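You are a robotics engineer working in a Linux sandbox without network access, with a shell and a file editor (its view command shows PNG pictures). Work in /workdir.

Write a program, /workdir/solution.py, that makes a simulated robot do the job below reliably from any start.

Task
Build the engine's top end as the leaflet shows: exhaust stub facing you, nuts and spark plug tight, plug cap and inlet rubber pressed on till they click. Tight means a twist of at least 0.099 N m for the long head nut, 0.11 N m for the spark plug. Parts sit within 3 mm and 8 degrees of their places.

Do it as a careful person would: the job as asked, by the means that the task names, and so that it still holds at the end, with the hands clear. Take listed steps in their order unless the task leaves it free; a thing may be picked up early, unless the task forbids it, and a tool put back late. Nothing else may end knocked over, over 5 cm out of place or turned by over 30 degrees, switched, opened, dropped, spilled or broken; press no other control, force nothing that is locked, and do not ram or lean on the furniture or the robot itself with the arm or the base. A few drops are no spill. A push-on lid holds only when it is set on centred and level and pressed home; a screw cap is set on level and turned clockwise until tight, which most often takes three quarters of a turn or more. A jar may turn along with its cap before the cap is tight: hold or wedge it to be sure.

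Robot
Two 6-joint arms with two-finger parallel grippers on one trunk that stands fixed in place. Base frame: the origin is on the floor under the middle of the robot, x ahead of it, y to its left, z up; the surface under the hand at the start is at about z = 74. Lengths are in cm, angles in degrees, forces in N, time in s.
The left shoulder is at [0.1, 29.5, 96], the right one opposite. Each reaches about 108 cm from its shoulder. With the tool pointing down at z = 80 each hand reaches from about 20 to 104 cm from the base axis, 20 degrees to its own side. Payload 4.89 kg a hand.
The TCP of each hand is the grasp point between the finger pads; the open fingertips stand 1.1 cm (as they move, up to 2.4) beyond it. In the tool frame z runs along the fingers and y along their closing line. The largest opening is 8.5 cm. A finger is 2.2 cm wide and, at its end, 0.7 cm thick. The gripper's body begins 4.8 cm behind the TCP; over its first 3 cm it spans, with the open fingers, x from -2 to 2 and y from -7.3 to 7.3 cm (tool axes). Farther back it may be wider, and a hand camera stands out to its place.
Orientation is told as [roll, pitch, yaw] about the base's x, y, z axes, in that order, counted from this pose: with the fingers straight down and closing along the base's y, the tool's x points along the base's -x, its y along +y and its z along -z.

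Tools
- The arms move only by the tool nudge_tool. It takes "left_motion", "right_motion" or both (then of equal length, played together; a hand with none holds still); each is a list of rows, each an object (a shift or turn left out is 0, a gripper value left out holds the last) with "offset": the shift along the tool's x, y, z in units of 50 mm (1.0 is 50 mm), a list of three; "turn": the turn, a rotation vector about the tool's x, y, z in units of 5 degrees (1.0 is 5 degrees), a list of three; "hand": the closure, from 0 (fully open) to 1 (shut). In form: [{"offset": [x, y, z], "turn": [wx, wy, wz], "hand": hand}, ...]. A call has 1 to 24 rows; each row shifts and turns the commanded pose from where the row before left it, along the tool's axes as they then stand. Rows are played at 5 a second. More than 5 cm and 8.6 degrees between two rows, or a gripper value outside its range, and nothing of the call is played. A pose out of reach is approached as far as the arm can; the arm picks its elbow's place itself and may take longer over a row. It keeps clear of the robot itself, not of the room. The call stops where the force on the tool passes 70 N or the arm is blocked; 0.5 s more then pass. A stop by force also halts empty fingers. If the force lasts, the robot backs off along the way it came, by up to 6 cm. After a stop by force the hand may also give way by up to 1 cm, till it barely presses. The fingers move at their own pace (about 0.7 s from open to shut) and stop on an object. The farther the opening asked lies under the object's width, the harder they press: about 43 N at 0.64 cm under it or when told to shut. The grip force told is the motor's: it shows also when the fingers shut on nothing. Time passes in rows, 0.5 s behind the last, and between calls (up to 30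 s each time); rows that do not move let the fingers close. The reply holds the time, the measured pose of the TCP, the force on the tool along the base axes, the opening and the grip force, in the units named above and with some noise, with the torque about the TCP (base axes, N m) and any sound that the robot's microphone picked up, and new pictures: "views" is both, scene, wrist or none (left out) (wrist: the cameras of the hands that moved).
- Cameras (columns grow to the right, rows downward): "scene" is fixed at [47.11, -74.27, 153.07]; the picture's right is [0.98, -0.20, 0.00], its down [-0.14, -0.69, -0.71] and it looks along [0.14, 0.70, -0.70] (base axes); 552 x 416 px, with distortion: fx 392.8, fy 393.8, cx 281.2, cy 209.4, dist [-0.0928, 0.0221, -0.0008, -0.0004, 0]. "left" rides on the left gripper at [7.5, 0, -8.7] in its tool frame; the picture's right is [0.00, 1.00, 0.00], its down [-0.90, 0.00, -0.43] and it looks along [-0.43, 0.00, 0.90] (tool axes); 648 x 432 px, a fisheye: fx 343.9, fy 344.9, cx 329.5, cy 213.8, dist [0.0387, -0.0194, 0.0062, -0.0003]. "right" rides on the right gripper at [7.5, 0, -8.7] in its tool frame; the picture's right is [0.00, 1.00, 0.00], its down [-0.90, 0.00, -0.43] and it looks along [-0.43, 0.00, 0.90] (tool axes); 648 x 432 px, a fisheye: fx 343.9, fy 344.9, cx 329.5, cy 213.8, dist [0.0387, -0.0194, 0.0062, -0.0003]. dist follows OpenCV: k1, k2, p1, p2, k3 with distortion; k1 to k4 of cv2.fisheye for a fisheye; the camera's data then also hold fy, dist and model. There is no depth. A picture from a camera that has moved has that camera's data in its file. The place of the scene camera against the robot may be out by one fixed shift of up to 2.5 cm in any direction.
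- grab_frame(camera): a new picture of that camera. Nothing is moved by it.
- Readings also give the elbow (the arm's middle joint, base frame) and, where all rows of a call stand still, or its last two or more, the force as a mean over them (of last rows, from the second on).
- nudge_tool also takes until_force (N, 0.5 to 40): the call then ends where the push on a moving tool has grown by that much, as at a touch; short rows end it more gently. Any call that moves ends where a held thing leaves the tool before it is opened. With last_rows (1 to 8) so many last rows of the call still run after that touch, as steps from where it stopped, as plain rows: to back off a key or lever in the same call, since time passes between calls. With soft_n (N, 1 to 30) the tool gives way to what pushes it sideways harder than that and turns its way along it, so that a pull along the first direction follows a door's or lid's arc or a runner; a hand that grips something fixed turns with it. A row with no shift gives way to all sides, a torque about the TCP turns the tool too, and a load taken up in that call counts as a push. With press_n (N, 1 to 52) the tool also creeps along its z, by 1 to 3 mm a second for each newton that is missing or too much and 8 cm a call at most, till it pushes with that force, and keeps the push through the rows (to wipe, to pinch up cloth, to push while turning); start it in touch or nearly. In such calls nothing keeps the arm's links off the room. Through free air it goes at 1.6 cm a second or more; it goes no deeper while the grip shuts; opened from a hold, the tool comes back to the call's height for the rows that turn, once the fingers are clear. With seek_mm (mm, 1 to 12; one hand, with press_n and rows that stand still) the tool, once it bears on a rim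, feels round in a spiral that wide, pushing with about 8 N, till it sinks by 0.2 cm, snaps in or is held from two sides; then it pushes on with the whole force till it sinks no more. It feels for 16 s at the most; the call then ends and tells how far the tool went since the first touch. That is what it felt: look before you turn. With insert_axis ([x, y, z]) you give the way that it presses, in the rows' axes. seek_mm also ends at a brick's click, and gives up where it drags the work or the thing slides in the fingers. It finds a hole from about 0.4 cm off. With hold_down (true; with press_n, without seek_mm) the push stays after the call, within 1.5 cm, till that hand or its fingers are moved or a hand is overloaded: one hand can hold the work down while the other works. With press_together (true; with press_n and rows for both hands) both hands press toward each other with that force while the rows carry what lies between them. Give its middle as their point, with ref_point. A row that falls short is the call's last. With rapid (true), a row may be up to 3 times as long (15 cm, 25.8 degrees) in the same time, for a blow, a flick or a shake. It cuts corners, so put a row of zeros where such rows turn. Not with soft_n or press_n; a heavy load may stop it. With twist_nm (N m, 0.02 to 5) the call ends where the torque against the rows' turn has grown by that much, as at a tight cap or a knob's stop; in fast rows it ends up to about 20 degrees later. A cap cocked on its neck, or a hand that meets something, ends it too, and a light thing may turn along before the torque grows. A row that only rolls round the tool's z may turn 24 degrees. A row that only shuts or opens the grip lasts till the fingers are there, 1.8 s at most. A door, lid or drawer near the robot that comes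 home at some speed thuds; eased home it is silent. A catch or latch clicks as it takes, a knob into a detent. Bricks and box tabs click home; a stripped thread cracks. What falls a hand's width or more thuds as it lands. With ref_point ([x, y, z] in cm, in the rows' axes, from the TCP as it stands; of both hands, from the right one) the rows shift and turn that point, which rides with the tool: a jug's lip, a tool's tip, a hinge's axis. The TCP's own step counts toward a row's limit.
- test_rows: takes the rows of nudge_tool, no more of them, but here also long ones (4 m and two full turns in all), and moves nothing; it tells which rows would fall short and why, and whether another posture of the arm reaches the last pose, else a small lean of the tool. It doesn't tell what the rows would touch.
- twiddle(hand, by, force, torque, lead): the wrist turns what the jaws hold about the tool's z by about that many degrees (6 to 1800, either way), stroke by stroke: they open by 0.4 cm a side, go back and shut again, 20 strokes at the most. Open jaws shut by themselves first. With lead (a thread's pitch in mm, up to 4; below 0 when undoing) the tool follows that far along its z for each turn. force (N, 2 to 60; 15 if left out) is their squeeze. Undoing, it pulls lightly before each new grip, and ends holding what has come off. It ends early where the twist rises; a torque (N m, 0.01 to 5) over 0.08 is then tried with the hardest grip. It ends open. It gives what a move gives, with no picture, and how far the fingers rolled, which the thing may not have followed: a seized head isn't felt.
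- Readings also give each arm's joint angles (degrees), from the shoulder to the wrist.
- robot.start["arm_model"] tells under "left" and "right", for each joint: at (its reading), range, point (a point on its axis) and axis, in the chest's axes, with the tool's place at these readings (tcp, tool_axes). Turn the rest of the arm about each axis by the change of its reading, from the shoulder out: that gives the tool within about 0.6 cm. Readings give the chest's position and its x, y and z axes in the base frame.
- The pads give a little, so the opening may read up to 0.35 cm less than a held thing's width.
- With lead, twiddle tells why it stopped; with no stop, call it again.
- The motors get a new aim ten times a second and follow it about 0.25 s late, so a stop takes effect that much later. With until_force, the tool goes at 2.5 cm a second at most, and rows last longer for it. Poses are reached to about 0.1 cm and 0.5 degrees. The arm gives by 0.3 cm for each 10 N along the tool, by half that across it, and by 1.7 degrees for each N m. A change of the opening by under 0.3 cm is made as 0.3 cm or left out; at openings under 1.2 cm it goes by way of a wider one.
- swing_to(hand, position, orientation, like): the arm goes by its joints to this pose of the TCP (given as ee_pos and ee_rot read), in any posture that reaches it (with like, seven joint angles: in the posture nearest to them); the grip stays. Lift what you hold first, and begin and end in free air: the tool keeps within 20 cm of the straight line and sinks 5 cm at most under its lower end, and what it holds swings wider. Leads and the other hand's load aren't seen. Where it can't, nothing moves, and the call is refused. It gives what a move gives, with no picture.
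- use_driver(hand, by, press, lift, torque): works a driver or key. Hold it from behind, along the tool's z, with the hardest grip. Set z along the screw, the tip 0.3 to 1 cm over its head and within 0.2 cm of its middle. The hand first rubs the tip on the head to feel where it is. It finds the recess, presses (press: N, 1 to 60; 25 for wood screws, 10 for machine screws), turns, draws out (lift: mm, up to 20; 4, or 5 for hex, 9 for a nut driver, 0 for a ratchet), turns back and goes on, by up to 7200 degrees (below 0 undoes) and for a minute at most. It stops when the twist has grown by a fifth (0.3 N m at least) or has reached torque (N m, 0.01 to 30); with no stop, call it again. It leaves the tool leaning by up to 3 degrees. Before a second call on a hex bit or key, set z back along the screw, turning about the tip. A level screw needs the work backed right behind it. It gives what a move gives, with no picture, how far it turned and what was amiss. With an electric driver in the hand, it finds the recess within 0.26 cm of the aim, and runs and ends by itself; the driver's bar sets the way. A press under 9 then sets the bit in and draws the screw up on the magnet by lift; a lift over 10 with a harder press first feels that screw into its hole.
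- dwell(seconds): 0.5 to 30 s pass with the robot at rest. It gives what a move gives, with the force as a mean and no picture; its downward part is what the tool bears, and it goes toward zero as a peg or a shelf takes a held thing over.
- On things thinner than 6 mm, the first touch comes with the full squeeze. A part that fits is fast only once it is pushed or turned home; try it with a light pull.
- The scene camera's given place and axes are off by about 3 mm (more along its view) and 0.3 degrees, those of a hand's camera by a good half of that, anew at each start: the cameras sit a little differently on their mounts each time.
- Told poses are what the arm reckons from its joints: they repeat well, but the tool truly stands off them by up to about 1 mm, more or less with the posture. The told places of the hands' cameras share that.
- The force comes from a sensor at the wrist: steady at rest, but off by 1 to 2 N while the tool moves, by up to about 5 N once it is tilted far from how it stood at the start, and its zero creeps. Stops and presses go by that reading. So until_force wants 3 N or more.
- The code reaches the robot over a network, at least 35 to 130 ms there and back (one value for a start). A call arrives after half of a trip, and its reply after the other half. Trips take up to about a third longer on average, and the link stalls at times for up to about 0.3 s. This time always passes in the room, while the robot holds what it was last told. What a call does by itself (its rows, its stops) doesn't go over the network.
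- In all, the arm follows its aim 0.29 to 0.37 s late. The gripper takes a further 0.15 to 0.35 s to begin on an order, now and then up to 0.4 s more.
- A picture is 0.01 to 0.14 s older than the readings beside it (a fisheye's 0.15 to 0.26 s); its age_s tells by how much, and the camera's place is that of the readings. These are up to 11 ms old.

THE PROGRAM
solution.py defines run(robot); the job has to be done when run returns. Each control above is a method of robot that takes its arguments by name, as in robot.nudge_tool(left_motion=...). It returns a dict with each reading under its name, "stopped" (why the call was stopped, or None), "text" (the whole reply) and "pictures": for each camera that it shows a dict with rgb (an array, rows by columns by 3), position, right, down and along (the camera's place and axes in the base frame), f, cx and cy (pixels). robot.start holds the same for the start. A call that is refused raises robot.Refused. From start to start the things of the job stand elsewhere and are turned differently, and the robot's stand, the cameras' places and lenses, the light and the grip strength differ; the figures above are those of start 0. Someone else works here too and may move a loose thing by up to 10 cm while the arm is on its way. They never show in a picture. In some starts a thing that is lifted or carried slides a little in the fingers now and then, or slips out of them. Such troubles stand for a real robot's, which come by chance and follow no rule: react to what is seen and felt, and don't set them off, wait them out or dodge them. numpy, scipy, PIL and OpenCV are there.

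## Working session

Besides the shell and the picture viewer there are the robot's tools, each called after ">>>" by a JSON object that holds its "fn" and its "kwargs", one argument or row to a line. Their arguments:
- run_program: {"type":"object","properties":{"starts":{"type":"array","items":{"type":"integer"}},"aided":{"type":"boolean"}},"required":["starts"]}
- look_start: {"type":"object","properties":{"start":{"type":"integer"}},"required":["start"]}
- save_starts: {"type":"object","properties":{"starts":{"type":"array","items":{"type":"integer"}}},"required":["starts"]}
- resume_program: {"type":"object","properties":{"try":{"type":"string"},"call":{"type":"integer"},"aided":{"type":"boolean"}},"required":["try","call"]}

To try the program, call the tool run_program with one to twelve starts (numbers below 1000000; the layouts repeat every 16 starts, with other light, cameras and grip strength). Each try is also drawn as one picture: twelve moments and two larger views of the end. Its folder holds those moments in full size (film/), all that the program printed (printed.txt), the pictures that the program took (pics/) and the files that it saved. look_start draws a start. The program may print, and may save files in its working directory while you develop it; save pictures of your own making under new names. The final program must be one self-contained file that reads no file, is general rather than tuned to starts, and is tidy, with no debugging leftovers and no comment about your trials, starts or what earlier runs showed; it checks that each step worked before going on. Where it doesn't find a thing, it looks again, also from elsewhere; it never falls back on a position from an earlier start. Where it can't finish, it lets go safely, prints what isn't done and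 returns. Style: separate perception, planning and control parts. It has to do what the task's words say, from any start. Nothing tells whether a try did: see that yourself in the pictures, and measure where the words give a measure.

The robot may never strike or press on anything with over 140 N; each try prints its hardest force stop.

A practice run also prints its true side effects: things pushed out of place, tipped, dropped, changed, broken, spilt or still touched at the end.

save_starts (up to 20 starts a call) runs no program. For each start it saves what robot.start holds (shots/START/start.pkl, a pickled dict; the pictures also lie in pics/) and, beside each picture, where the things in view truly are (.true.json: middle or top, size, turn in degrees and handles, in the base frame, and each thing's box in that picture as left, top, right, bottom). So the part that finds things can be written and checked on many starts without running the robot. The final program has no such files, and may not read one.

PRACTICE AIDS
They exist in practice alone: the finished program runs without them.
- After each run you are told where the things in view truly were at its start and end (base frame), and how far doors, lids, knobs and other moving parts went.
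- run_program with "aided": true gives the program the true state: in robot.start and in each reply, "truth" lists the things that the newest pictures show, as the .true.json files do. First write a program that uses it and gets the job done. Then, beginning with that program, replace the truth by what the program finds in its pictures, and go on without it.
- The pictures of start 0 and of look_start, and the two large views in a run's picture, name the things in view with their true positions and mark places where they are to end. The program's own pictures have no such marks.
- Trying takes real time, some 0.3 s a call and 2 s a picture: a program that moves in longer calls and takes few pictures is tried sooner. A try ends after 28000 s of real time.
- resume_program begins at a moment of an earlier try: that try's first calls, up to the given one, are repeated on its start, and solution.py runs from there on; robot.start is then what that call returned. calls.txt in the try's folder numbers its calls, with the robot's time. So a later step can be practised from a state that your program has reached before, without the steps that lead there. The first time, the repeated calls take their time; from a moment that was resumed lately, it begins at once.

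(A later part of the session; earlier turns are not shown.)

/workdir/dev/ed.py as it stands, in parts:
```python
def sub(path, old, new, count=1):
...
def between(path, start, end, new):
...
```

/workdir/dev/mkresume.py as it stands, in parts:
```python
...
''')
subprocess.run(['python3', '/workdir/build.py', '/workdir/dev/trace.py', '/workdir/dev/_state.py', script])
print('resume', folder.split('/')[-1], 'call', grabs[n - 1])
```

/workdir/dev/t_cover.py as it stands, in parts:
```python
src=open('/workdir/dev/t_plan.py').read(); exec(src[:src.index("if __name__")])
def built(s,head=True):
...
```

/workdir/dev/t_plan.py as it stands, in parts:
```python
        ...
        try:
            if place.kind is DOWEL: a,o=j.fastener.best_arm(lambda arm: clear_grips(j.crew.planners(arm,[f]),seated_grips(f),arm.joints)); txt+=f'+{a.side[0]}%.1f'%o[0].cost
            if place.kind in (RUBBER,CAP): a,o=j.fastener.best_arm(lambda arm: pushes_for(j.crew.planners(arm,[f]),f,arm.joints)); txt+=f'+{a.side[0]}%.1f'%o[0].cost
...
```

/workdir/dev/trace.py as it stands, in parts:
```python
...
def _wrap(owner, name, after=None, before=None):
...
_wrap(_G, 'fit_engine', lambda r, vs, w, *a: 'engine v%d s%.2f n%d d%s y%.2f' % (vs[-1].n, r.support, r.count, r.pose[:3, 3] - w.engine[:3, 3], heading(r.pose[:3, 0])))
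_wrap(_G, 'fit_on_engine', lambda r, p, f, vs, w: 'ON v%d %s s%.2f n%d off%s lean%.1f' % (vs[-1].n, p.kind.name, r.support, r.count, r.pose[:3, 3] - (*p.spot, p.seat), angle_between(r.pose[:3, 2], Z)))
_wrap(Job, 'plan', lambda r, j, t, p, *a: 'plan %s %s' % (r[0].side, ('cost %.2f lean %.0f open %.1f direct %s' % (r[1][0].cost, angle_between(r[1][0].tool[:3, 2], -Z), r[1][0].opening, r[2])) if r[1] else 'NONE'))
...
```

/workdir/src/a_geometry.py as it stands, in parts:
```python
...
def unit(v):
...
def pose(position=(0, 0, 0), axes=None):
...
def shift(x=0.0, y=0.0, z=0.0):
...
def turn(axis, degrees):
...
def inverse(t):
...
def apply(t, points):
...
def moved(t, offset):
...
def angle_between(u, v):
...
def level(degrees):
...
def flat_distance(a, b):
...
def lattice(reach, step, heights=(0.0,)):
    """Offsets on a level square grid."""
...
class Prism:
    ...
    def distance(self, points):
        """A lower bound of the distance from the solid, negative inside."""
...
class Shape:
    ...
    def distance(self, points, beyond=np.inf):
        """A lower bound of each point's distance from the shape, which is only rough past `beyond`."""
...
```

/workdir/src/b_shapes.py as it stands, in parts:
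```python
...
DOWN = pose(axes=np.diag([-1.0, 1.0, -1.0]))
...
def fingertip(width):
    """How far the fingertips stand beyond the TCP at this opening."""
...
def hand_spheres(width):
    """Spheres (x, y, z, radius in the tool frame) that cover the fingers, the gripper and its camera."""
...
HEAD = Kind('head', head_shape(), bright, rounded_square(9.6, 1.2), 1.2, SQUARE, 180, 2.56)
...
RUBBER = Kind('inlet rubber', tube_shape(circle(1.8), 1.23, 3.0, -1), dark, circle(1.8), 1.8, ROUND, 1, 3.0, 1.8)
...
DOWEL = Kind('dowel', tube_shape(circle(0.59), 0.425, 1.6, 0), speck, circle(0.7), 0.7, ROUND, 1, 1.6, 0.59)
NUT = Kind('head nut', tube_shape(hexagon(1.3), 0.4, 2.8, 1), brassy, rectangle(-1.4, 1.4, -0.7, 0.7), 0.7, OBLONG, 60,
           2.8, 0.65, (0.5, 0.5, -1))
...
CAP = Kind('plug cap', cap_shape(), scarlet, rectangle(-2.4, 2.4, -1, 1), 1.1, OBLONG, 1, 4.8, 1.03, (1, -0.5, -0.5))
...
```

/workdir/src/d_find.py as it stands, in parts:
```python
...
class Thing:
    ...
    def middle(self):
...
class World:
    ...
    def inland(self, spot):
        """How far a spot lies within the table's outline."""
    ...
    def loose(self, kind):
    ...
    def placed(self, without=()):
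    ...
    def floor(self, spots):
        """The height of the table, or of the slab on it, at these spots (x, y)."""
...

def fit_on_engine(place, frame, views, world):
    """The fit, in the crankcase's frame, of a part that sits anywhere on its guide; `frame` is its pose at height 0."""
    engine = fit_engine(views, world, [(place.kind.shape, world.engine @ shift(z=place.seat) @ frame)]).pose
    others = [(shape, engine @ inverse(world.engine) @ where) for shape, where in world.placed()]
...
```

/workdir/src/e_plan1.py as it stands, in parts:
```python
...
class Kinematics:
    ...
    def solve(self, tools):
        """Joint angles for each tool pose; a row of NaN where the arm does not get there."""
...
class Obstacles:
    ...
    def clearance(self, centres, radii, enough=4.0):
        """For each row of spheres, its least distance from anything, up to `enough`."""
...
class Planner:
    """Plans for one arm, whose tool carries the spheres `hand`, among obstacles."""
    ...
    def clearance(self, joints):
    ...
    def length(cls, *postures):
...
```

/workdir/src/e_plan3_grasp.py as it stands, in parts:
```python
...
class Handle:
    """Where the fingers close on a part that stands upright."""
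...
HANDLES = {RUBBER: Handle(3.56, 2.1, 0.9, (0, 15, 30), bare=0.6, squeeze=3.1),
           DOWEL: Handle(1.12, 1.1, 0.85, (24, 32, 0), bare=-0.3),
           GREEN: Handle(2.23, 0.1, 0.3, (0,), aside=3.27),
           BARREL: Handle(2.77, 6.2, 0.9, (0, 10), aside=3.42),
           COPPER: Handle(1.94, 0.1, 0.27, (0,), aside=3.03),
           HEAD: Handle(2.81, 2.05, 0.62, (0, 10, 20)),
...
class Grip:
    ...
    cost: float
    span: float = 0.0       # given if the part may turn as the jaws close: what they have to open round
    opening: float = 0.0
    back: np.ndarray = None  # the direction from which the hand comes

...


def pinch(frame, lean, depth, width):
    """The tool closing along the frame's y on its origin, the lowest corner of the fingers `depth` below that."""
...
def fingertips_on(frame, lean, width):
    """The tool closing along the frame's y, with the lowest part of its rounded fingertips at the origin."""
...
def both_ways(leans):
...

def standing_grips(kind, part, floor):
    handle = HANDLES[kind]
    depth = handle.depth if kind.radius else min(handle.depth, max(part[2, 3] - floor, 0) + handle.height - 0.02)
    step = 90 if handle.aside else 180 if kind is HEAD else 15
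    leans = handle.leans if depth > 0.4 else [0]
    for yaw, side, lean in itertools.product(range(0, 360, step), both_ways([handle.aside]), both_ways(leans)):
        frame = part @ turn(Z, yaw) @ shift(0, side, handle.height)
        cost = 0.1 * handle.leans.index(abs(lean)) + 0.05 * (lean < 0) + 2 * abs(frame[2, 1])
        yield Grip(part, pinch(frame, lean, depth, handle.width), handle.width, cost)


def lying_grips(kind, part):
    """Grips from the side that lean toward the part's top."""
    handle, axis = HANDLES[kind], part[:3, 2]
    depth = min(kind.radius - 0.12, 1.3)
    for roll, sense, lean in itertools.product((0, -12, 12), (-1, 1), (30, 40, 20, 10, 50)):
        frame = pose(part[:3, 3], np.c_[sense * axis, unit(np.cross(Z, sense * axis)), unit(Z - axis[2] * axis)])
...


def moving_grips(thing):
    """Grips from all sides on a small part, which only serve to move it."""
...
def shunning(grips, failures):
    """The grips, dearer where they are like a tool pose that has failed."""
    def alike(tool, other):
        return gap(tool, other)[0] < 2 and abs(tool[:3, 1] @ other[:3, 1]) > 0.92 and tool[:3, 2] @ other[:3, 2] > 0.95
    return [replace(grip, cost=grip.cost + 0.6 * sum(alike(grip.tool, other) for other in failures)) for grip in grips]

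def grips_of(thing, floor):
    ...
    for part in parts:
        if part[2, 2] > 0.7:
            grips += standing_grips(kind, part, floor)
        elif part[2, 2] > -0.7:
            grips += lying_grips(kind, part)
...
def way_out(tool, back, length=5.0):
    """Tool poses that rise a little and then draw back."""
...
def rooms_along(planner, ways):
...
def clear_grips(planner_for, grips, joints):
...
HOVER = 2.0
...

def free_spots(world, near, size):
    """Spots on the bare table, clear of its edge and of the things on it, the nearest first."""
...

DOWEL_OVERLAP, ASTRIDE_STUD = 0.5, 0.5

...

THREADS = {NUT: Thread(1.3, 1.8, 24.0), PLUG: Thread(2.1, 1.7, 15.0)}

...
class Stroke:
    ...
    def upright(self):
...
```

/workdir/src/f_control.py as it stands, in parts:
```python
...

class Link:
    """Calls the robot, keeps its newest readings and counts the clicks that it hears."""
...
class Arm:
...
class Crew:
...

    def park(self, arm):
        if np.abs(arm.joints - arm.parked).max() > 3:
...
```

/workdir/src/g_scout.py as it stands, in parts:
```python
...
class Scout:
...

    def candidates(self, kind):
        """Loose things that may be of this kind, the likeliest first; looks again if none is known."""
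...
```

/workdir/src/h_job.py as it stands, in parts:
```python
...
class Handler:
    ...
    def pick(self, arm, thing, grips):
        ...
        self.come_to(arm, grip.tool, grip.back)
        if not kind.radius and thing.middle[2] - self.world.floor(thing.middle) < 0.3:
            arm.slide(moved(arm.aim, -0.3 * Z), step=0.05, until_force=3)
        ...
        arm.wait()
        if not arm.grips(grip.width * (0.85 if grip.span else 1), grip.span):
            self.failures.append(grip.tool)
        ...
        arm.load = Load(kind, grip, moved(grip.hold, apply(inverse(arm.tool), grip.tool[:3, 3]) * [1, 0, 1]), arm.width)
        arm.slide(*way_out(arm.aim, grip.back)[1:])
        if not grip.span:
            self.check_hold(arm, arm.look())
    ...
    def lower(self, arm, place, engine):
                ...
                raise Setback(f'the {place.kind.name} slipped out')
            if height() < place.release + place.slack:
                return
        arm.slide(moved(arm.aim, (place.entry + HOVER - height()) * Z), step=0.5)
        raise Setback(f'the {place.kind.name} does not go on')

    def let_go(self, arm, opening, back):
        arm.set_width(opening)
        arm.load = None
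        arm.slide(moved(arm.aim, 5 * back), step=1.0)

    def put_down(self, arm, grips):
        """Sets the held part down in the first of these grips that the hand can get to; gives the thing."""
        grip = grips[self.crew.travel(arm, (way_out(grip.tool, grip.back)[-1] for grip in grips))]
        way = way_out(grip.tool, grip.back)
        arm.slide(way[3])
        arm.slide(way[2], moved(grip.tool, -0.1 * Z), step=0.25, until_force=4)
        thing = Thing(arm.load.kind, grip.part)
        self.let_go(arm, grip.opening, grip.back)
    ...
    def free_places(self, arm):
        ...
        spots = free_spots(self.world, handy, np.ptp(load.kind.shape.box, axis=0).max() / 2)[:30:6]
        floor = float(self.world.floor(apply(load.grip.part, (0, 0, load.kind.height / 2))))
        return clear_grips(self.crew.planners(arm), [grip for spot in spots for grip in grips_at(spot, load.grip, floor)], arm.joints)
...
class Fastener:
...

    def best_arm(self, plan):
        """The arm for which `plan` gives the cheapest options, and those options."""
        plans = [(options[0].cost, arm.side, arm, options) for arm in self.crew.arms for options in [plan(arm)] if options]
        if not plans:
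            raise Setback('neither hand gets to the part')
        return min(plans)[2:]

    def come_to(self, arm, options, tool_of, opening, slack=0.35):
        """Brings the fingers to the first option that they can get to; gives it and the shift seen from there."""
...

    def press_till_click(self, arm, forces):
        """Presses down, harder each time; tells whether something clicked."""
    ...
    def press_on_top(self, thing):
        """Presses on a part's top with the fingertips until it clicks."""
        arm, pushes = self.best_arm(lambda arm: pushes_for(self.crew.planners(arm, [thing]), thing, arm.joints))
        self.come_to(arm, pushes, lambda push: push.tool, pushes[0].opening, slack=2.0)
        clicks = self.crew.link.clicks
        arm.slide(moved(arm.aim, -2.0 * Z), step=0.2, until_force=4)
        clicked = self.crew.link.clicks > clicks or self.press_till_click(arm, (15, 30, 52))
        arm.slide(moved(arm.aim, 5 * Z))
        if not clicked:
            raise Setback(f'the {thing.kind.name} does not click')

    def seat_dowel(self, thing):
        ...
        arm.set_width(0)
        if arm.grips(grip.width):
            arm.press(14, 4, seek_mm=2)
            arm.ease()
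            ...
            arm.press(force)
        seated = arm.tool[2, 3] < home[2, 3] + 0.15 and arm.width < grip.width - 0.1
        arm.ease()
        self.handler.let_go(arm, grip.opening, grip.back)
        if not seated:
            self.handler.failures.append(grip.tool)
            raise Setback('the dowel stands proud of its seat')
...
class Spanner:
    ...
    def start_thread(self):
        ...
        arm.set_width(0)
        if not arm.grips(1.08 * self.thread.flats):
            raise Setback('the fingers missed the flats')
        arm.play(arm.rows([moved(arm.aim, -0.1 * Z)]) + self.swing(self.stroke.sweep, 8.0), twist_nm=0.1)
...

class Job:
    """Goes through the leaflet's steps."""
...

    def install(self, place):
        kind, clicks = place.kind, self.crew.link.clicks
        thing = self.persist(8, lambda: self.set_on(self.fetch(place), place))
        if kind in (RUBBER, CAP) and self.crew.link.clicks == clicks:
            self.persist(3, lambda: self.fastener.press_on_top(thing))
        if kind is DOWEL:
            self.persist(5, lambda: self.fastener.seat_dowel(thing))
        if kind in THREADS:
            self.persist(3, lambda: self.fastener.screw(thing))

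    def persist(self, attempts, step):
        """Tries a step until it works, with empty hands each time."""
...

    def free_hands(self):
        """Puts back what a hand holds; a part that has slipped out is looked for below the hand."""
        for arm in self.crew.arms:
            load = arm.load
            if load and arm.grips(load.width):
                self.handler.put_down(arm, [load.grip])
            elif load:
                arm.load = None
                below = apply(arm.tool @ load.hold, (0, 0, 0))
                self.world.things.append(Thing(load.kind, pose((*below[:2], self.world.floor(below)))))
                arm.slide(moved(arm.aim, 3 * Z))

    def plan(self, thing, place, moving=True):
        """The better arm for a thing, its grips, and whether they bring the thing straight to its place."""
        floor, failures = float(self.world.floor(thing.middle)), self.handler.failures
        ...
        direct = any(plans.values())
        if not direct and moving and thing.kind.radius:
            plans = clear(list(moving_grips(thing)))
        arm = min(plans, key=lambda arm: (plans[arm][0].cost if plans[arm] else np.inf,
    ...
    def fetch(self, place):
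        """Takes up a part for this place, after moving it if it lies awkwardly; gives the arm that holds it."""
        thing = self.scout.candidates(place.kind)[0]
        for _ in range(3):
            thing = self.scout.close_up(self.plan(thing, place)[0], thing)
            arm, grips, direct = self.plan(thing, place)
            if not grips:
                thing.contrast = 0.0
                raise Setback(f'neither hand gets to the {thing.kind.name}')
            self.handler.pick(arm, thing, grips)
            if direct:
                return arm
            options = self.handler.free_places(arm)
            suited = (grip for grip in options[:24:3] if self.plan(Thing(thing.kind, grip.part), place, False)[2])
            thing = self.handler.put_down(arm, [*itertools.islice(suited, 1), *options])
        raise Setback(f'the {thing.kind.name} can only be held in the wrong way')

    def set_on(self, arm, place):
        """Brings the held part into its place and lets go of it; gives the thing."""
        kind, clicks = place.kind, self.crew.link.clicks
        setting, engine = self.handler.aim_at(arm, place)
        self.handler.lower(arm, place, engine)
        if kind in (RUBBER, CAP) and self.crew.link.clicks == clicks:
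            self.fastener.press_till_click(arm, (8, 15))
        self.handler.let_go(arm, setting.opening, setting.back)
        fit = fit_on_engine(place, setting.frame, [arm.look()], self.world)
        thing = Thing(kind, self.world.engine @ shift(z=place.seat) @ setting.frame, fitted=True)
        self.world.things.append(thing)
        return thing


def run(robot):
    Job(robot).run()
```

View /workdir/v/a.png

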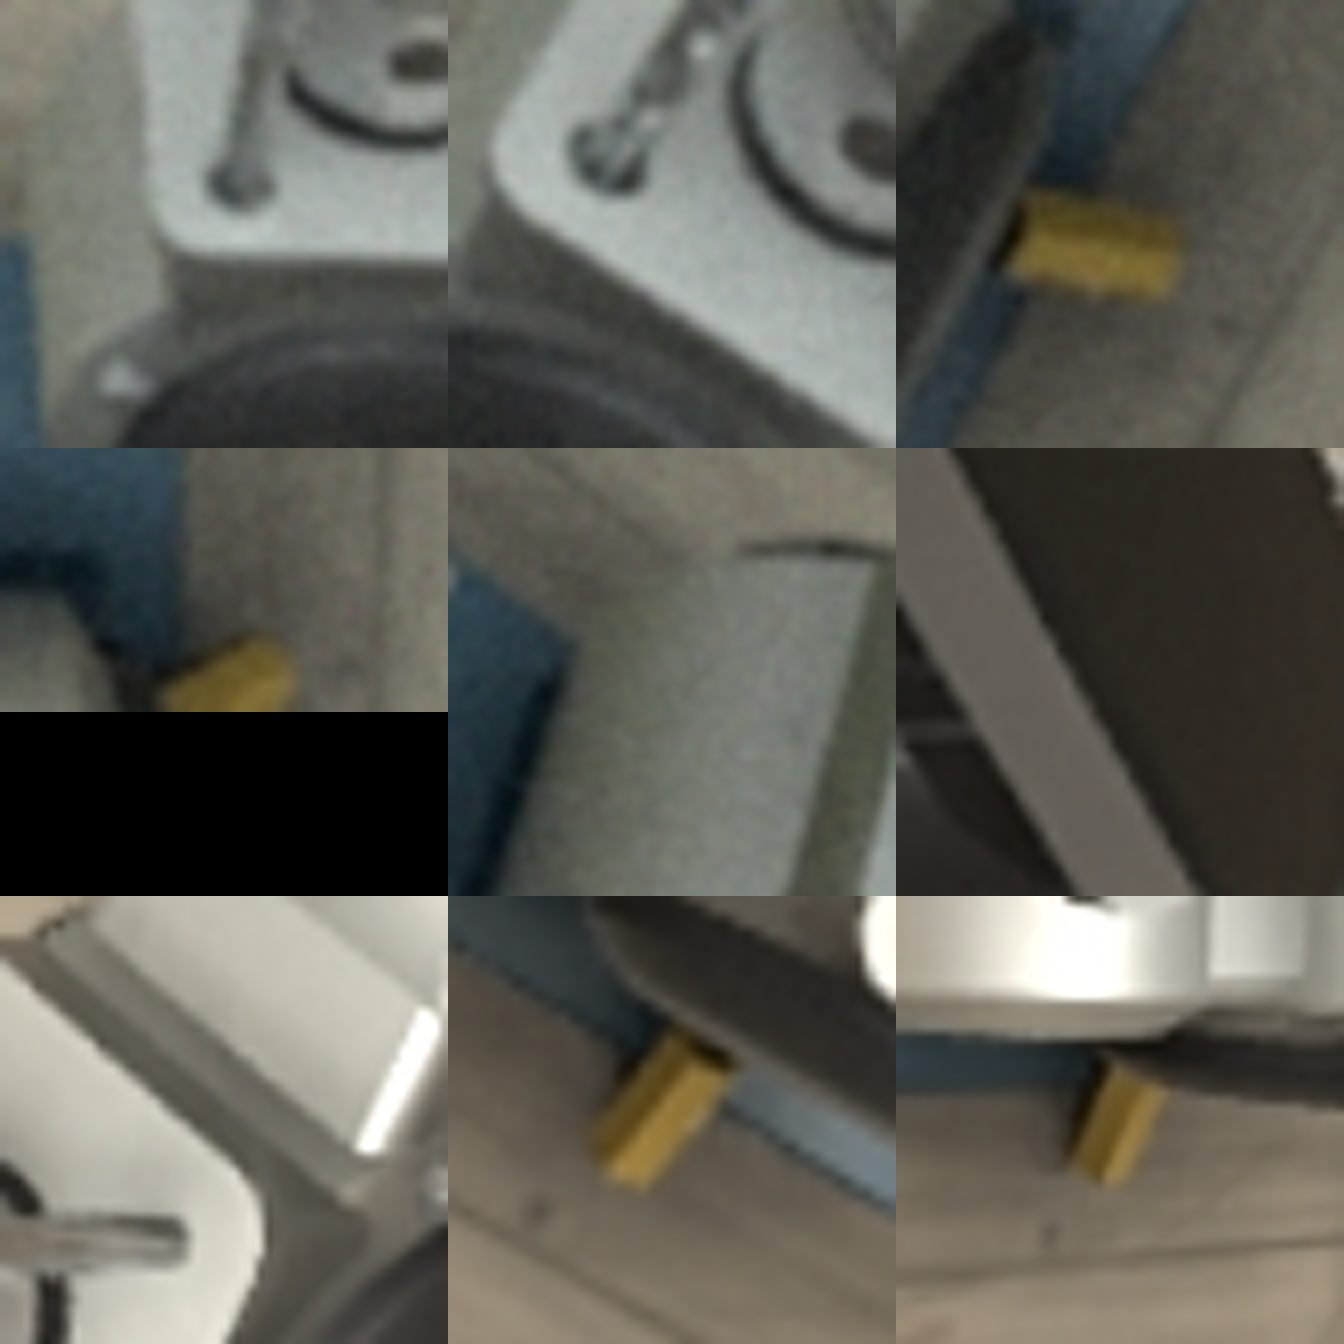

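```bash
cd /workdir && for r in runs/021_start*; do echo "== $r"; grep -n "SETBACK\|heard.*thud\|left the tool\|leaves\|slip" $r/log.txt | cut -c1-200 | head -8; done 2>&1 | head -110
```

```text
== runs/021_start32
== runs/021_start34
33:  43  105.3    . r 2  [ 79.79 -50.64  77.78] w 3.32 g 4.1 F [ 0.2  0.5 -0.4] Tz 0.01 stopped in row 2 (right hand): the held thing left the tool; the commanded pose is now the measured one
91: 122  261.0 SETBACK the dowel is not where it seemed to be
99: 136  298.6 SETBACK the dowel is not where it seemed to be
127: 181  421.4 SETBACK the dowel is not where it seemed to be
135: 193  450.4 SETBACK the dowel is not where it seemed to be
143: 205  481.7 SETBACK the dowel is not where it seemed to be
174: 255  612.1 SETBACK the dowel is not where it seemed to be
574: 801 1917.8 SETBACK the left arm has no free way
== runs/021_start35
474: 621 1495.4 SETBACK the spark plug keeps sliding in the fingers
501: 666 1597.7 SETBACK the fingers met something on their way down
507: 674 1614.0 SETBACK the fingers met something on their way down
513: 681 1629.4 SETBACK the fingers met something on their way down
== runs/021_start36
33:  43  100.7    . r 2  [ 93.85 -19.61  77.63] w 3.33 g 2.3 F [0.5 0.6 0.7] Tz -0.01 stopped in row 2 (right hand): the held thing left the tool; the commanded pose is now the measured one
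35:  46  105.2 SETBACK the fingers missed the inlet rubber
136: 183  405.9    . l 18  [ 76.46  15.18 104.16] w 0.0 g 30.5 F [-0.1  0.  -0.2] Tz -0.01 heard: thud | stopped in row 8 (left hand): the held thing left the tool; the commanded pose is now the measu
137: 183  405.9 SETBACK the left arm did not get through (stopped in row 8 (left hand): the held thing left the tool; the commanded pose is now the measured one)
146: 197  429.8 SETBACK the green gasket is not where it seemed to be
170: 237  525.6 SETBACK the green gasket is not where it seemed to be
194: 277  622.9 SETBACK the green gasket is not where it seemed to be
211: 302  668.3 SETBACK no green gasket was found
== runs/021_start38
33:  44  104.4    . r 2  [ 72.19 -31.71  78.37] w 3.29 g 1.6 F [-0.3 -0.4 -0.8] Tz 0.0 stopped in row 2 (right hand): the held thing left the tool; the commanded pose is now the measured one
35:  51  116.2 SETBACK the inlet rubber slipped out
201: 290  618.0    . l 6  [54.63 12.26 83.52] w 0.0 g 26.6 F [-0.6 -0.6 -0.2] Tz -0.01 stopped in row 6 (left hand): the held thing left the tool; the commanded pose is now the measured one
202: 292  619.1 SETBACK the head slipped out
235: 340  724.2 SETBACK the right arm has no free way
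379: 538 1216.2    . l 24  [ 56.84  -4.13 100.29] w 0.0 g 28.8 F [-0.2  1.1 -1.4] Tz 0.01 heard: thud | stopped in row 21 (left hand): the held thing left the tool; the commanded pose is now the measu
380: 538 1216.2 SETBACK the left arm did not get through (stopped in row 21 (left hand): the held thing left the tool; the commanded pose is now the measured one)
552: 759 1808.9 SETBACK the fingers missed the flats
== runs/021_start39
== runs/021_start40
52:  67  146.0    . r 4  [74.48 -6.84 94.32] w 2.25 g 0.0 F [-0.1  0.2 -0.1] Tz 0.0 stopped in row 4 (right hand): the held thing left the tool; the commanded pose is now the measured one
65:  82  178.6 SETBACK the fingers missed the dowel
299: 417  871.4    . r 24  [ 64.86 -20.16  91.9 ] w 0.0 g 29.3 F [-0.7  1.4 -3.4] Tz -0.12 heard: thud | stopped in row 11 (right hand): the held thing left the tool; the commanded pose is now the mea
300: 417  871.4 SETBACK the right arm did not get through (stopped in row 11 (right hand): the held thing left the tool; the commanded pose is now the measured one)
314: 441  921.2 SETBACK the fingers met something on their way down
334: 475  989.0    . r 2  [ 71.08   4.2  101.01] w 2.37 g 0.0 F [-0.3  1.4 -2.8] Tz -0.05 heard: thud
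342: 484 1010.1 SETBACK the fingers missed the flats
349: 492 1028.2 SETBACK the fingers missed the flats
== runs/021_start41
275: 383  808.1    . r 6  [ 91.44 -39.69  82.45] w 0.0 g 25.1 F [-0.5 -3.6  1.5] Tz 0.26 stopped in row 6 (right hand): the held thing left the tool; the commanded pose is now the measured one
276: 385  809.2 SETBACK the head nut slipped out
383: 523 1214.0 SETBACK the fingers missed the head nut
396: 543 1252.9    . r 6  [60.21 -8.34 82.59] w 0.0 g 26.5 F [-0.3 -0.6 -1.5] Tz -0.06 stopped in row 6 (right hand): the held thing left the tool; the commanded pose is now the measured one
397: 545 1254.0 SETBACK the head nut slipped out
== runs/021_start42
34:  45  104.9    . r 6  [ 91.38 -24.6   77.87] w 3.28 g 3.4 F [-0.4 -0.2 -1. ] Tz -0.02 stopped in row 1 (right hand): the held thing left the tool; the commanded pose is now the measured one
371: 513 1186.7    . l 24  [ 69.35  -8.4  103.43] w 0.0 g 24.8 F [ 2.  -1.4  2.5] Tz -0.05 heard: thud | stopped in row 18 (left hand): the held thing left the tool; the commanded pose is now the meas
372: 513 1186.7 SETBACK the left arm did not get through (stopped in row 18 (left hand): the held thing left the tool; the commanded pose is now the measured one)
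== runs/021_start44
483: 643 1563.8 SETBACK the fingers met something on their way down
489: 651 1580.5 SETBACK the fingers met something on their way down
495: 658 1595.7 SETBACK the fingers met something on their way down
== runs/021_start45
33:  45  109.9    . r 2  [101.92 -38.2   77.7 ] w 3.27 g 3.5 F [-0.8  0.2  0.4] Tz -0.05 stopped in row 2 (right hand): the held thing left the tool; the commanded pose is now the measured one
128: 181  398.8    . l 24  [90.8  23.88 97.12] w 0.0 g 35.6 F [ 0.2  0.4 -0.4] Tz -0.03 stopped in row 6 (left hand): the held thing left the tool; the commanded pose is now the measured one
129: 181  398.8 SETBACK the left arm did not get through (stopped in row 6 (left hand): the held thing left the tool; the commanded pose is now the measured one)
138: 196  427.9 SETBACK the green gasket is not where it seemed to be
162: 235  526.7 SETBACK the green gasket is not where it seemed to be
186: 276  635.7 SETBACK the green gasket is not where it seemed to be
210: 315  739.0 SETBACK the green gasket is not where it seemed to be
227: 344  799.7 SETBACK no green gasket was found
== runs/021_start47
93: 122  266.1    . r 24  [63.65  7.86 99.57] w 0.0 g 28.5 F [-0.7  0.  -0.1] Tz -0.04 heard: thud | stopped in row 24 (right hand): the held thing left the tool; the commanded pose is now the measure
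94: 122  266.1 SETBACK the right arm did not get through (stopped in row 24 (right hand): the held thing left the tool; the commanded pose is now the measured one)
341: 468 1027.1    . r 16  [ 80.41 -10.31 104.07] w 0.0 g 28.6 F [-1.3  3.4  1.2] Tz -0.26 heard: thud | stopped in row 4 (right hand): the held thing left the tool; the commanded pose is now the meas
342: 468 1027.1 SETBACK the right arm did not get through (stopped in row 4 (right hand): the held thing left the tool; the commanded pose is now the measured one)
385: 539 1185.3 SETBACK the fingers missed the flats
392: 548 1202.2 SETBACK the fingers missed the flats
399: 556 1217.8 SETBACK the fingers missed the flats
```

```bash
cd /workdir && ./bak.sh before_recovery && cat > /tmp/e7.py <<'E'
exec(open('/workdir/dev/ed.py').read())
G='e_plan3_grasp.py'; H='h_job.py'
sub(G,"GREEN: Handle(2.23, 0.1, 0.3, (0,), aside=3.27)","GREEN: Handle(2.23, 0.1, 0.3, (0, 25, 45), aside=3.27)")
sub(G,"BARREL: Handle(2.77, 6.2, 0.9, (0, 10), aside=3.42)","BARREL: Handle(2.77, 6.2, 0.9, (0, 10, 25, 45), aside=3.42)")
sub(G,"COPPER: Handle(1.94, 0.1, 0.27, (0,), aside=3.03)","COPPER: Handle(1.94, 0.1, 0.27, (0, 25, 45), aside=3.03)")
sub(G,"""    span: float = 0.0       # given if the part may turn as the jaws close: what they have to open round
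""","""    span: float = 0.0       # given if the part may turn as the jaws close: what they have to open round
    shallow: bool = False   # the fingertips have to touch the floor beside the part
""")
between(G,"def standing_grips","def lying_grips",'''def standing_grips(kind, part, floor):
    """Grips from the part's top side. A thin part on a floor is taken with the corners of leaning fingers."""
    handle = HANDLES[kind]
    step = 90 if handle.aside else 180 if kind is HEAD else 15
    for yaw, side in itertools.product(range(0, 360, step), both_ways([handle.aside])):
        frame = part @ turn(Z, yaw) @ shift(0, side, handle.height)
        shallow = frame[2, 3] - floor < 0.25
        depth = handle.depth if kind.radius else min(handle.depth, frame[2, 3] - floor - 0.02)
        leans = (25, 33) if shallow else handle.leans
        for lean in both_ways(leans):
            tool = fingertips_on(frame, lean, handle.width) if shallow else pinch(frame, lean, depth, handle.width)
            cost = 0.1 * leans.index(abs(lean)) + 0.05 * (lean < 0) + 2 * abs(frame[2, 1]) + shallow
            yield Grip(part, tool, handle.width, cost + abs(lean) / 50 * bool(handle.aside), shallow=shallow)


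''')
sub(G,"""        if part[2, 2] > 0.7:
            grips += standing_grips(kind, part, floor)
        elif part[2, 2] > -0.7:""","""        if part[2, 2] > (0.7 if kind.radius else -0.3):
            grips += standing_grips(kind, part, floor)
        elif kind.radius and part[2, 2] > -0.7:""")
between(G,"def free_spots","DOWEL_OVERLAP, ASTRIDE_STUD",'''def elbow_room(world, spots, without=()):
    """How far each spot on the table lies from its edge and from the things on it; tall things count as nearer."""
    return np.min([shape.distance(apply(inverse(place), spots + height * Z)) - 0.3 * height
                   for shape, place in world.placed(without) for height in (0.5, 4, 8)]
                  + [[world.inland(spot) - 2 for spot in spots]], 0)


def free_spots(world, near, size):
    """Spots on the bare table with room for a part of this size, the nearest first."""
    spots = np.r_[near[:2], world.table] + lattice(45, 3)
    room = elbow_room(world, spots) - size
    costs = np.linalg.norm(spots - near, axis=1) / 30 + np.maximum(6 - room, 0)
    return [spots[i] for i in np.argsort(costs) if room[i] > 1.5]


def grips_at(spot, kind, grip, hold):
    """A held part brought down over a spot and turned in several ways: a rod as it was taken, any other part level."""
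    axis = Z if kind.radius else grip.part[:3, 2]
    part = turn(np.cross(axis, Z), angle_between(axis, Z)) @ pose(axes=grip.part[:3, :3]) @ shift(z=-kind.height / 2)
    tool, hand = part @ inverse(hold), hand_spheres(grip.width)
    lowest = min(apply(part, kind.shape.corners)[:, 2].min(), (apply(tool, hand[:, :3])[:, 2] - hand[:, 3]).min())
    moves = (upright(spot, yaw) @ shift(z=-lowest) for yaw in range(0, 360, 45))
    return [replace(grip, part=move @ part, tool=move @ tool, cost=0.0) for move in moves]


@dataclass
class Shove:
    tool: np.ndarray   # the shut fingers behind the part
    sweep: np.ndarray  # how they go from there
    back: np.ndarray
    cost: float

    @property
    def way(self):
        return [moved(self.tool, k * self.sweep) for k in (0, 0.2, 0.4, 0.6, 0.8)] + way_out(moved(self.tool, self.sweep), self.back)


def escapes(world, thing):
    """The level ways along which a part can be pushed to where it has more room, with their costs."""
    start = np.r_[thing.middle[:2], world.table]
    ways = np.array([length * level(bearing) for bearing in range(0, 360, 15) for length in (4, 8)])
    tracks = thing.middle + np.linspace(0, 1, 9)[:, None, None] * ways
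    gaps = np.min([shape.distance(apply(inverse(place), tracks)) for shape, place in world.placed([thing])], 0)
    free = gaps.min(0) > np.minimum(gaps[0], np.ptp(thing.kind.shape.box, axis=0)[0] / 2) - 0.2
    gains = np.minimum(elbow_room(world, start + ways, [thing]), 6) - elbow_room(world, start[None], [thing])
    return sorted(((-gain / 4, way) for gain, way, ok in zip(gains, ways, free) if ok and gain > 0.5), key=lambda pair: pair[0])


def shoves_for(planner_for, world, thing, joints):
    """The ways in which the shut fingers can push or rake a part out of a corner, the best first."""
    corners, hand = apply(thing.pose, thing.kind.shape.corners), hand_spheres(0.0)
    bottom = max(corners[:, 2].min(), float(world.floor(thing.middle))) + 0.2
    slants = [(0, 0), *itertools.product(range(0, 360, 30), (20, 35, 50))]
    options = []
    for ((bearing, slant), spin), (cost, way) in itertools.product(itertools.product(slants, range(0, 360, 45)), escapes(world, thing)[:16]):
        tool = turn(level(bearing), slant) @ DOWN @ turn(Z, spin) @ shift(z=-fingertip(0))
        centres, ahead = apply(tool, hand[:, :3]), unit(way)
        undersides = centres[:, 2] - hand[:, 3]
        low = undersides - undersides.min() < max(corners[:, 2].max() - bottom, 0.1)
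        behind = (centres @ ahead + hand[:, 3])[low].max() - ((corners - thing.middle) @ ahead).min() + 0.4
        for aside in (0, -0.7, 0.7):
            tip = np.r_[thing.middle[:2], bottom - undersides.min()] - behind * ahead + aside * np.cross(Z, ahead)
            options.append(Shove(moved(tool, tip), way + 0.4 * ahead, Z, cost + slant / 100 + abs(aside)))
    planner = planner_for((0.0,), False)
    options = [shove for shove, room in zip(options, planner.clearance(planner.kinematics.solve([s.tool for s in options]))) if room > 0]
    options = [replace(shove, back=back) for shove in options for back in (Z, -shove.tool[:3, 2])]
    if not options:
        return []
    rooms, postures = rooms_along(planner, [way_out(shove.tool, shove.back)[::-1] + shove.way for shove in options])
    return sorted((replace(shove, cost=shove.cost + 3 * max(0, 0.2 - room.min()) + max(map(strain, posture))
                           + Planner.length(joints, posture[0]) / 1500)
                   for shove, room, posture in zip(options, rooms, postures) if room.min() > 0), key=lambda shove: shove.cost)


''')
# control
sub('f_control.py','''class Link:''','''class Missing(Exception):
    """A part that was let go in its place is not there."""


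class Link:''')
sub('f_control.py','''    def park(self, arm):''','''    def best_arm(self, plan):
        """The arm for which `plan` gives the cheapest options, and those options."""
        plans = [(options[0].cost, arm.side, arm, options) for arm in self.arms for options in [plan(arm)] if options]
        if not plans:
            raise Setback('neither hand gets to the part')
        return min(plans)[2:]

    def park(self, arm):''')
between(H,"    def best_arm(self, plan):","    def come_to(self, arm, options","")
sub(H,"self.best_arm(","self.crew.best_arm(",9)
between(H,"        if not kind.radius and thing.middle[2] - self.world.floor","        if not arm.grips(grip.width * (0.85","""        if grip.shallow:
            arm.slide(moved(arm.aim, -0.4 * Z), step=0.05, until_force=3)
            arm.slide(moved(arm.aim, 0.04 * Z))
        arm.set_width(grip.width - 0.15 if grip.shallow else HANDLES[kind].squeeze * (0.85 if grip.span else 1))
        arm.wait()
""")
sub(H,"""        arm.slide(*way_out(arm.aim, grip.back)[1:])
        if not grip.span:""","""        way = way_out(arm.aim, grip.back)
        if grip.shallow:
            arm.slide(way[1], step=0.25)
            arm.set_width(0)
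        arm.slide(*way[1:])
        if not grip.span:""")
sub(H,"""            if height() < place.release + place.slack:
                return
        arm.slide(moved(arm.aim, (place.entry + HOVER - height()) * Z), step=0.5)
        raise Setback(f'the {place.kind.name} does not go on')
""","""            if height() < place.release + place.slack:
                if reply['stopped'] or self.is_guided(arm):
                    return
                break
        arm.slide(moved(arm.aim, (place.entry + HOVER - height()) * Z), step=0.5)
        raise Setback(f'the {place.kind.name} does not go on')

    @staticmethod
    def is_guided(arm):
        \"\"\"Feels whether something holds the part from the side.\"\"\"
        start = arm.aim
        reply = arm.slide(start @ shift(y=0.7), step=0.07, until_force=3)
        arm.slide(start)
        return bool(reply['stopped'])
""")
sub(H,"arm.slide(way[2], moved(grip.tool, -0.1 * Z), step=0.25, until_force=4)\n","""arm.slide(way[2], moved(grip.tool, -0.6 * Z), step=0.15, until_force=4)
        arm.ease()
""")
between(H,"        floor = float(self.world.floor(apply(load.grip.part","\n\n\n# ====","""        grips = [grip for spot in spots for grip in grips_at(spot, load.kind, load.grip, load.hold)]
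        return clear_grips(self.crew.planners(arm), grips, arm.joints)

    def shove(self, thing):
        \"\"\"Pushes a part that no grip gets at to where it has more room.\"\"\"
        arm, shoves = self.crew.best_arm(lambda arm: shoves_for(self.crew.planners(arm, [thing]), self.world, thing, arm.joints))
        shoves = shunning(shoves[:200], self.failures)
        shove = shoves[self.crew.travel(arm, (way_out(shove.tool, shove.back)[-1] for shove in shoves), 0.0)]
        self.come_to(arm, shove.tool, shove.back)
        self.failures.append(shove.tool)
        arm.slide(moved(shove.tool, shove.sweep), step=0.4, until_force=10)
        thing.pose = moved(thing.pose, (arm.tool[:3, 3] - shove.tool[:3, 3]) * [1, 1, 0])
        arm.slide(*way_out(arm.aim, shove.back)[1:])""")
sub(G,"""    return [replace(grip, cost=grip.cost + 0.6 * sum(alike(grip.tool, other) for other in failures)) for grip in grips]""",
"""    grips = [replace(grip, cost=grip.cost + 0.6 * sum(alike(grip.tool, other) for other in failures)) for grip in grips]
    return sorted(grips, key=lambda grip: grip.cost)""")
# fastener checks
sub(H,'''    def press_till_click(self, arm, forces):''','''    def fasten(self, thing):
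        if thing.kind in THREADS:
            self.screw(thing)
        elif thing.kind is DOWEL:
            self.seat_dowel(thing)
        elif thing.kind in SNAPPING:
            self.press_on_top(thing)

    def press_till_click(self, arm, forces):''')
sub(H,'''        arm.slide(moved(arm.aim, -2.0 * Z), step=0.2, until_force=4)
        clicked = self.crew.link.clicks > clicks or self.press_till_click(arm, (15, 30, 52))
        arm.slide(moved(arm.aim, 5 * Z))
        if not clicked:
''','''        touched = arm.slide(moved(arm.aim, -3.0 * Z), step=0.2, until_force=4)['stopped']
        clicked = self.crew.link.clicks > clicks or touched and self.press_till_click(arm, (15, 30, 52))
        arm.slide(moved(arm.aim, 5 * Z))
        if not touched:
            raise Missing
        if not clicked:
''')
sub(H,'''        seated = arm.tool[2, 3] < home[2, 3] + 0.15 and arm.width < grip.width - 0.1
        arm.ease()
        self.handler.let_go(arm, grip.opening, grip.back)
        if not seated:
''','''        proud, astride = arm.tool[2, 3] - home[2, 3], arm.width < grip.width - 0.1
        arm.ease()
        self.handler.let_go(arm, grip.opening, grip.back)
        if proud < -0.8 and not felt:
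            raise Missing
        if proud > 0.15 or not astride:
''')
sub(H,'''        if arm.grips(grip.width):
            arm.press(14, 4, seek_mm=2)''','''        felt = arm.grips(grip.width)
        if felt:
            arm.press(14, 4, seek_mm=2)''')
sub(H,'''        if not arm.grips(1.08 * self.thread.flats):
''','''        if arm.width < 0.7 * self.thread.flats:
            raise Missing
        if not arm.grips(1.08 * self.thread.flats):
''')
sub(G,"THREADS = {NUT:","SNAPPING = (RUBBER, CAP)\nTHREADS = {NUT:")
between(H,"    def install(self, place):","    def persist(self",'''    def install(self, place):
        for _ in range(3):
            thing, clicked = self.persist(10, lambda: self.set_on(self.fetch(place), place))
            try:
                return None if clicked else self.persist(5, lambda: self.fastener.fasten(thing))
            except Missing:
                self.world.things.remove(thing)
                self.scout.note_lost(thing.kind, thing.middle)
        raise Setback(f'the {place.kind.name} does not stay in its place')

''')
between(H,"    def free_hands(self):","    def plan(self",'''    def free_hands(self):
        """Puts down what a hand holds; a part that has slipped out is to be looked for below the hand."""
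        for arm in self.crew.arms:
            for _ in range(3):
                if arm.load and arm.grips(arm.load.width):
                    with contextlib.suppress(Setback):
                        self.handler.put_down(arm, self.handler.free_places(arm)[:5] + [arm.load.grip])
            if arm.load:
                self.scout.note_lost(arm.load.kind, apply(arm.tool @ arm.load.hold, (0, 0, 0)))
                if arm.grips(arm.load.width):
                    arm.slide(moved(arm.aim, (self.world.table - arm.aim[2, 3]) * Z), step=0.4, until_force=4)
                self.handler.let_go(arm, arm.load.width + 0.9, Z)

''')
sub(H,'''        if not direct and moving and thing.kind.radius:
            plans = clear(list(moving_grips(thing)))''','''        if not direct and moving:
            plans = clear(list(moving_grips(thing))) if thing.kind.radius else fitting''')
between(H,"        thing = self.scout.candidates(place.kind)[0]","            self.handler.pick(arm",'''        thing = self.scout.candidates(place.kind)[0]
        for _ in range(4):
            thing = self.scout.close_up(self.plan(thing, place)[0], thing)
            arm, grips, direct = self.plan(thing, place)
            if not grips or grips[0].cost > AWKWARD:
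                try:
                    self.handler.shove(thing)
                    continue
                except Setback:
                    if not grips:
                        thing.contrast = 0.0
                        raise
''')
sub(H,"class Job:",'''AWKWARD = 4.0  # the cost of a grip from which on a part is better pushed clear first


class Job:''')
between(H,"    def set_on(self, arm, place):","\n\ndef run(robot)",'''    def set_on(self, arm, place):
        """Brings the held part into its place and lets go of it; gives the thing, and whether it has clicked home."""
        kind = place.kind
        setting, engine = self.handler.aim_at(arm, place)
        clicks = self.crew.link.clicks
        self.handler.lower(arm, place, engine)
        clicked = kind in SNAPPING and (self.crew.link.clicks > clicks or self.fastener.press_till_click(arm, (8, 15)))
        self.handler.let_go(arm, setting.opening, setting.back)
        thing = Thing(kind, self.world.engine @ shift(z=place.seat) @ setting.frame, fitted=True)
        self.world.things.append(thing)
        return thing, clicked
''')
sub('g_scout.py','''    def candidates(self, kind):''','''    def note_lost(self, kind, point):
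        """Expects a part that has fallen at this point on the floor below it."""
        self.world.things.append(Thing(kind, pose((*point[:2], self.world.floor(point)))))

    def candidates(self, kind):''')
between('d_find.py',"\n\ndef fit_on_engine",None,"")
sub('/workdir/dev/trace.py',"_wrap(_G, 'fit_on_engine'","#_wrap(_G, 'fit_on_engine'")
sub('/workdir/dev/t_plan.py',"j.fastener.best_arm","j.crew.best_arm",9)
E
python3 /tmp/e7.py && cat > dev/t_shove.py <<'E'
src=open('/workdir/dev/t_cover.py').read(); exec(src[:src.rindex("if __name__")])
for s,xy in ((1,(86.2,3.9)),(27,(82.3,-3.6)),(5,(78.4,-1.9))):
    j=built(s,1); w=j.world; t=min(w.loose(NUT),key=lambda t:flat_distance(t.middle,xy))
    if s==1: t.pose=pose((86.4,3.7,75.05))@turn(Z,-12)@turn(Y,110)@shift(z=-1.4)
    print(s,t.middle-w.engine[:3,3],[(round(c,2),wy.round(1).tolist()[:2]) for c,wy in escapes(w,t)[:16]])
    for arm in j.crew.arms:
        t0=time.time(); S=shoves_for(j.crew.planners(arm,[t]),w,t,arm.joints)
        print('  ',arm.side,len(S),'%.0fs'%(time.time()-t0))
        for x in S[:3]: print('     %.2f'%x.cost,x.sweep.round(1),'z',x.tool[:3,2].round(2),'y',x.tool[:3,1].round(2),'tip',(apply(x.tool,(0,0,2.42))-t.middle).round(1),x.back.round(1))
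E
OMP_NUM_THREADS=1 python3 dev/t_shove.py; grep -n -A14 "done seat_dowel\|-- seat_dowel" runs/025_start36/log.txt | cut -c1-170 | head -40
```

```text
1 [6.933 0.75  1.05 ] [(np.float64(-1.6), [8.0, 0.0]), (np.float64(-1.6), [7.7, -2.1]), (np.float64(-1.46), [6.9, -4.0]), (np.float64(-1.41), [7.7, 2.1]), (np.float64(-1.31), [5.7, -5.7]), (np.float64(-1.19), [6.9, 4.0]), (np.float64(-1.0), [4.0, -6.9]), (np.float64(-1.0), [4.0, 0.0]), (np.float64(-0.97), [3.9, -1.0]), (np.float64(-0.97), [3.9, 1.0]), (np.float64(-0.87), [3.5, -2.0]), (np.float64(-0.87), [3.5, 2.0]), (np.float64(-0.85), [5.7, 5.7]), (np.float64(-0.71), [2.8, -2.8]), (np.float64(-0.71), [2.8, 2.8]), (np.float64(-0.58), [4.0, 6.9])]
   left 1 4s
     0.61 [ 4.2 -7.3  0. ] z [-0.   -0.77 -0.64] y [ 0.71 -0.45  0.54] tip [-0.6  2.4  0.2] [0.  0.8 0.6]
   right 0 4s
27 [ 7.819 -6.448  0.651] [(np.float64(-1.06), [8.0, 0.0]), (np.float64(-1.0), [7.7, 2.1]), (np.float64(-1.0), [4.0, 0.0]), (np.float64(-0.97), [3.9, -1.0]), (np.float64(-0.96), [3.9, 1.0]), (np.float64(-0.87), [3.5, -2.0]), (np.float64(-0.86), [3.5, 2.0]), (np.float64(-0.86), [7.7, -2.1]), (np.float64(-0.71), [2.8, -2.8]), (np.float64(-0.7), [2.8, 2.8]), (np.float64(-0.66), [6.9, 4.0]), (np.float64(-0.53), [2.0, -3.5]), (np.float64(-0.51), [6.9, -4.0]), (np.float64(-0.5), [2.0, 3.5]), (np.float64(-0.37), [2.1, 7.7]), (np.float64(-0.34), [1.0, -3.9])]
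   left 0 5s
   right 82 6s
     0.40 [ 1.1 -4.3  0. ] z [-0.29  0.5  -0.82] y [-0.73 -0.67 -0.15] tip [-1.   3.7  0.3] [0. 0. 1.]
     0.47 [ 1.1 -4.3  0. ] z [-0.29  0.5  -0.82] y [-0.73 -0.67 -0.15] tip [-1.   3.7  0.3] [ 0.3 -0.5  0.8]
     0.55 [ 1.1 -4.3  0. ] z [-0.38  0.66 -0.64] y [0.75 0.63 0.2 ] tip [-1.1  4.   0.5] [0. 0. 1.]
5 [-6.041 -4.949  1.395] [(np.float64(-1.41), [-5.7, 5.7]), (np.float64(-1.39), [-6.9, 4.0]), (np.float64(-1.14), [-7.7, 2.1]), (np.float64(-1.03), [-4.0, -6.9]), (np.float64(-1.0), [-4.0, 6.9]), (np.float64(-0.8), [-8.0, 0.0]), (np.float64(-0.78), [-5.7, -5.7]), (np.float64(-0.76), [-3.5, 2.0]), (np.float64(-0.71), [-2.1, -7.7]), (np.float64(-0.71), [-3.9, 1.0]), (np.float64(-0.71), [-2.8, 2.8]), (np.float64(-0.64), [-2.0, -3.5]), (np.float64(-0.61), [-2.8, -2.8]), (np.float64(-0.54), [-4.0, 0.0]), (np.float64(-0.52), [-2.1, 7.7]), (np.float64(-0.5), [-6.9, -4.0])]
   left 162 5s
     -0.05 [-2.2  8.1  0. ] z [ 0.57 -0.   -0.82] y [0.58 0.71 0.41] tip [ 0.9 -3.2  0.3] [-0.6  0.   0.8]
     -0.05 [-2.2  8.1  0. ] z [ 0.57 -0.   -0.82] y [0.58 0.71 0.41] tip [ 0.9 -3.2  0.3] [0. 0. 1.]
     -0.04 [-2.2  8.1  0. ] z [ 0.57 -0.   -0.82] y [-0.58 -0.71 -0.41] tip [ 0.9 -3.2  0.3] [-0.6  0.   0.8]
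   right 164 5s
     -0.05 [-2.2  8.1  0. ] z [ 0.57 -0.   -0.82] y [0.58 0.71 0.41] tip [ 0.9 -3.2  0.3] [0. 0. 1.]
     -0.05 [-2.2  8.1  0. ] z [ 0.57 -0.   -0.82] y [0.58 0.71 0.41] tip [ 0.9 -3.2  0.3] [-0.6  0.   0.8]
     -0.05 [-2.2  8.1  0. ] z [ 0.57 -0.   -0.82] y [-0.58 -0.71 -0.41] tip [ 0.9 -3.2  0.3] [0. 0. 1.]
1:   0    0.0 -- seat_dowel
2-   1  267.0    . r 6  [71.2   6.06 96.71] w 2.52 g 0.1 F [1.  0.6 0.6] Tz -0.07 
3-   3  268.0 engine v1 s0.64 n704 d[ 0.    0.04 -0.  ] y-0.13
4-   5  271.7    . r 7 {'until_force': 5} [71.21  6.15 90.92] w 2.52 g 0.1 F [1.3 0.3 0.8] Tz -0.04 
5-   6  273.4    . r 2  [71.21  6.15 90.91] w 1.12 g 42.4 F [1.2 0.1 0.8] Tz -0.03 
6-   9  281.1    . r 4 {'press_n': 14, 'seek_mm': 2} [71.14  6.11 90.82] w 1.12 g 42.9 F [1.7 1.3 0.4] Tz -0.04 the right tool went since the first touch: [-0.05, -0.03, 
7-  14  284.9    . r 2  [71.15  6.09 90.92] w 2.52 g 0.0 F [1.  0.6 0.4] Tz -0.06 
8-  18  289.2    . r 2  [71.17  6.13 92.28] w 0.75 g 21.1 F [1.5 0.5 0.5] Tz -0.11 
9-  21  292.6    . r 8 {'press_n': 20} [71.15  6.14 92.27] w 0.75 g 21.4 F [-1.2 -2.6 19.6] Tz -0.01 
10-  24  296.1    . r 8 {'press_n': 35} [71.04  6.19 91.37] w 0.81 g 21.7 F [-4.7 -2.1 23.8] Tz -0.05 
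11-  27  299.6    . r 8 {'press_n': 50} [70.95  6.23 91.3 ] w 0.81 g 22.1 F [-9.7 -5.4 51.6] Tz -0.09 
12-  35  306.7    . r 2  [70.99  6.24 91.33] w 2.52 g 0.0 F [1.4 0.2 0.6] Tz -0.03 
13:  38  309.6 done seat_dowel None
```

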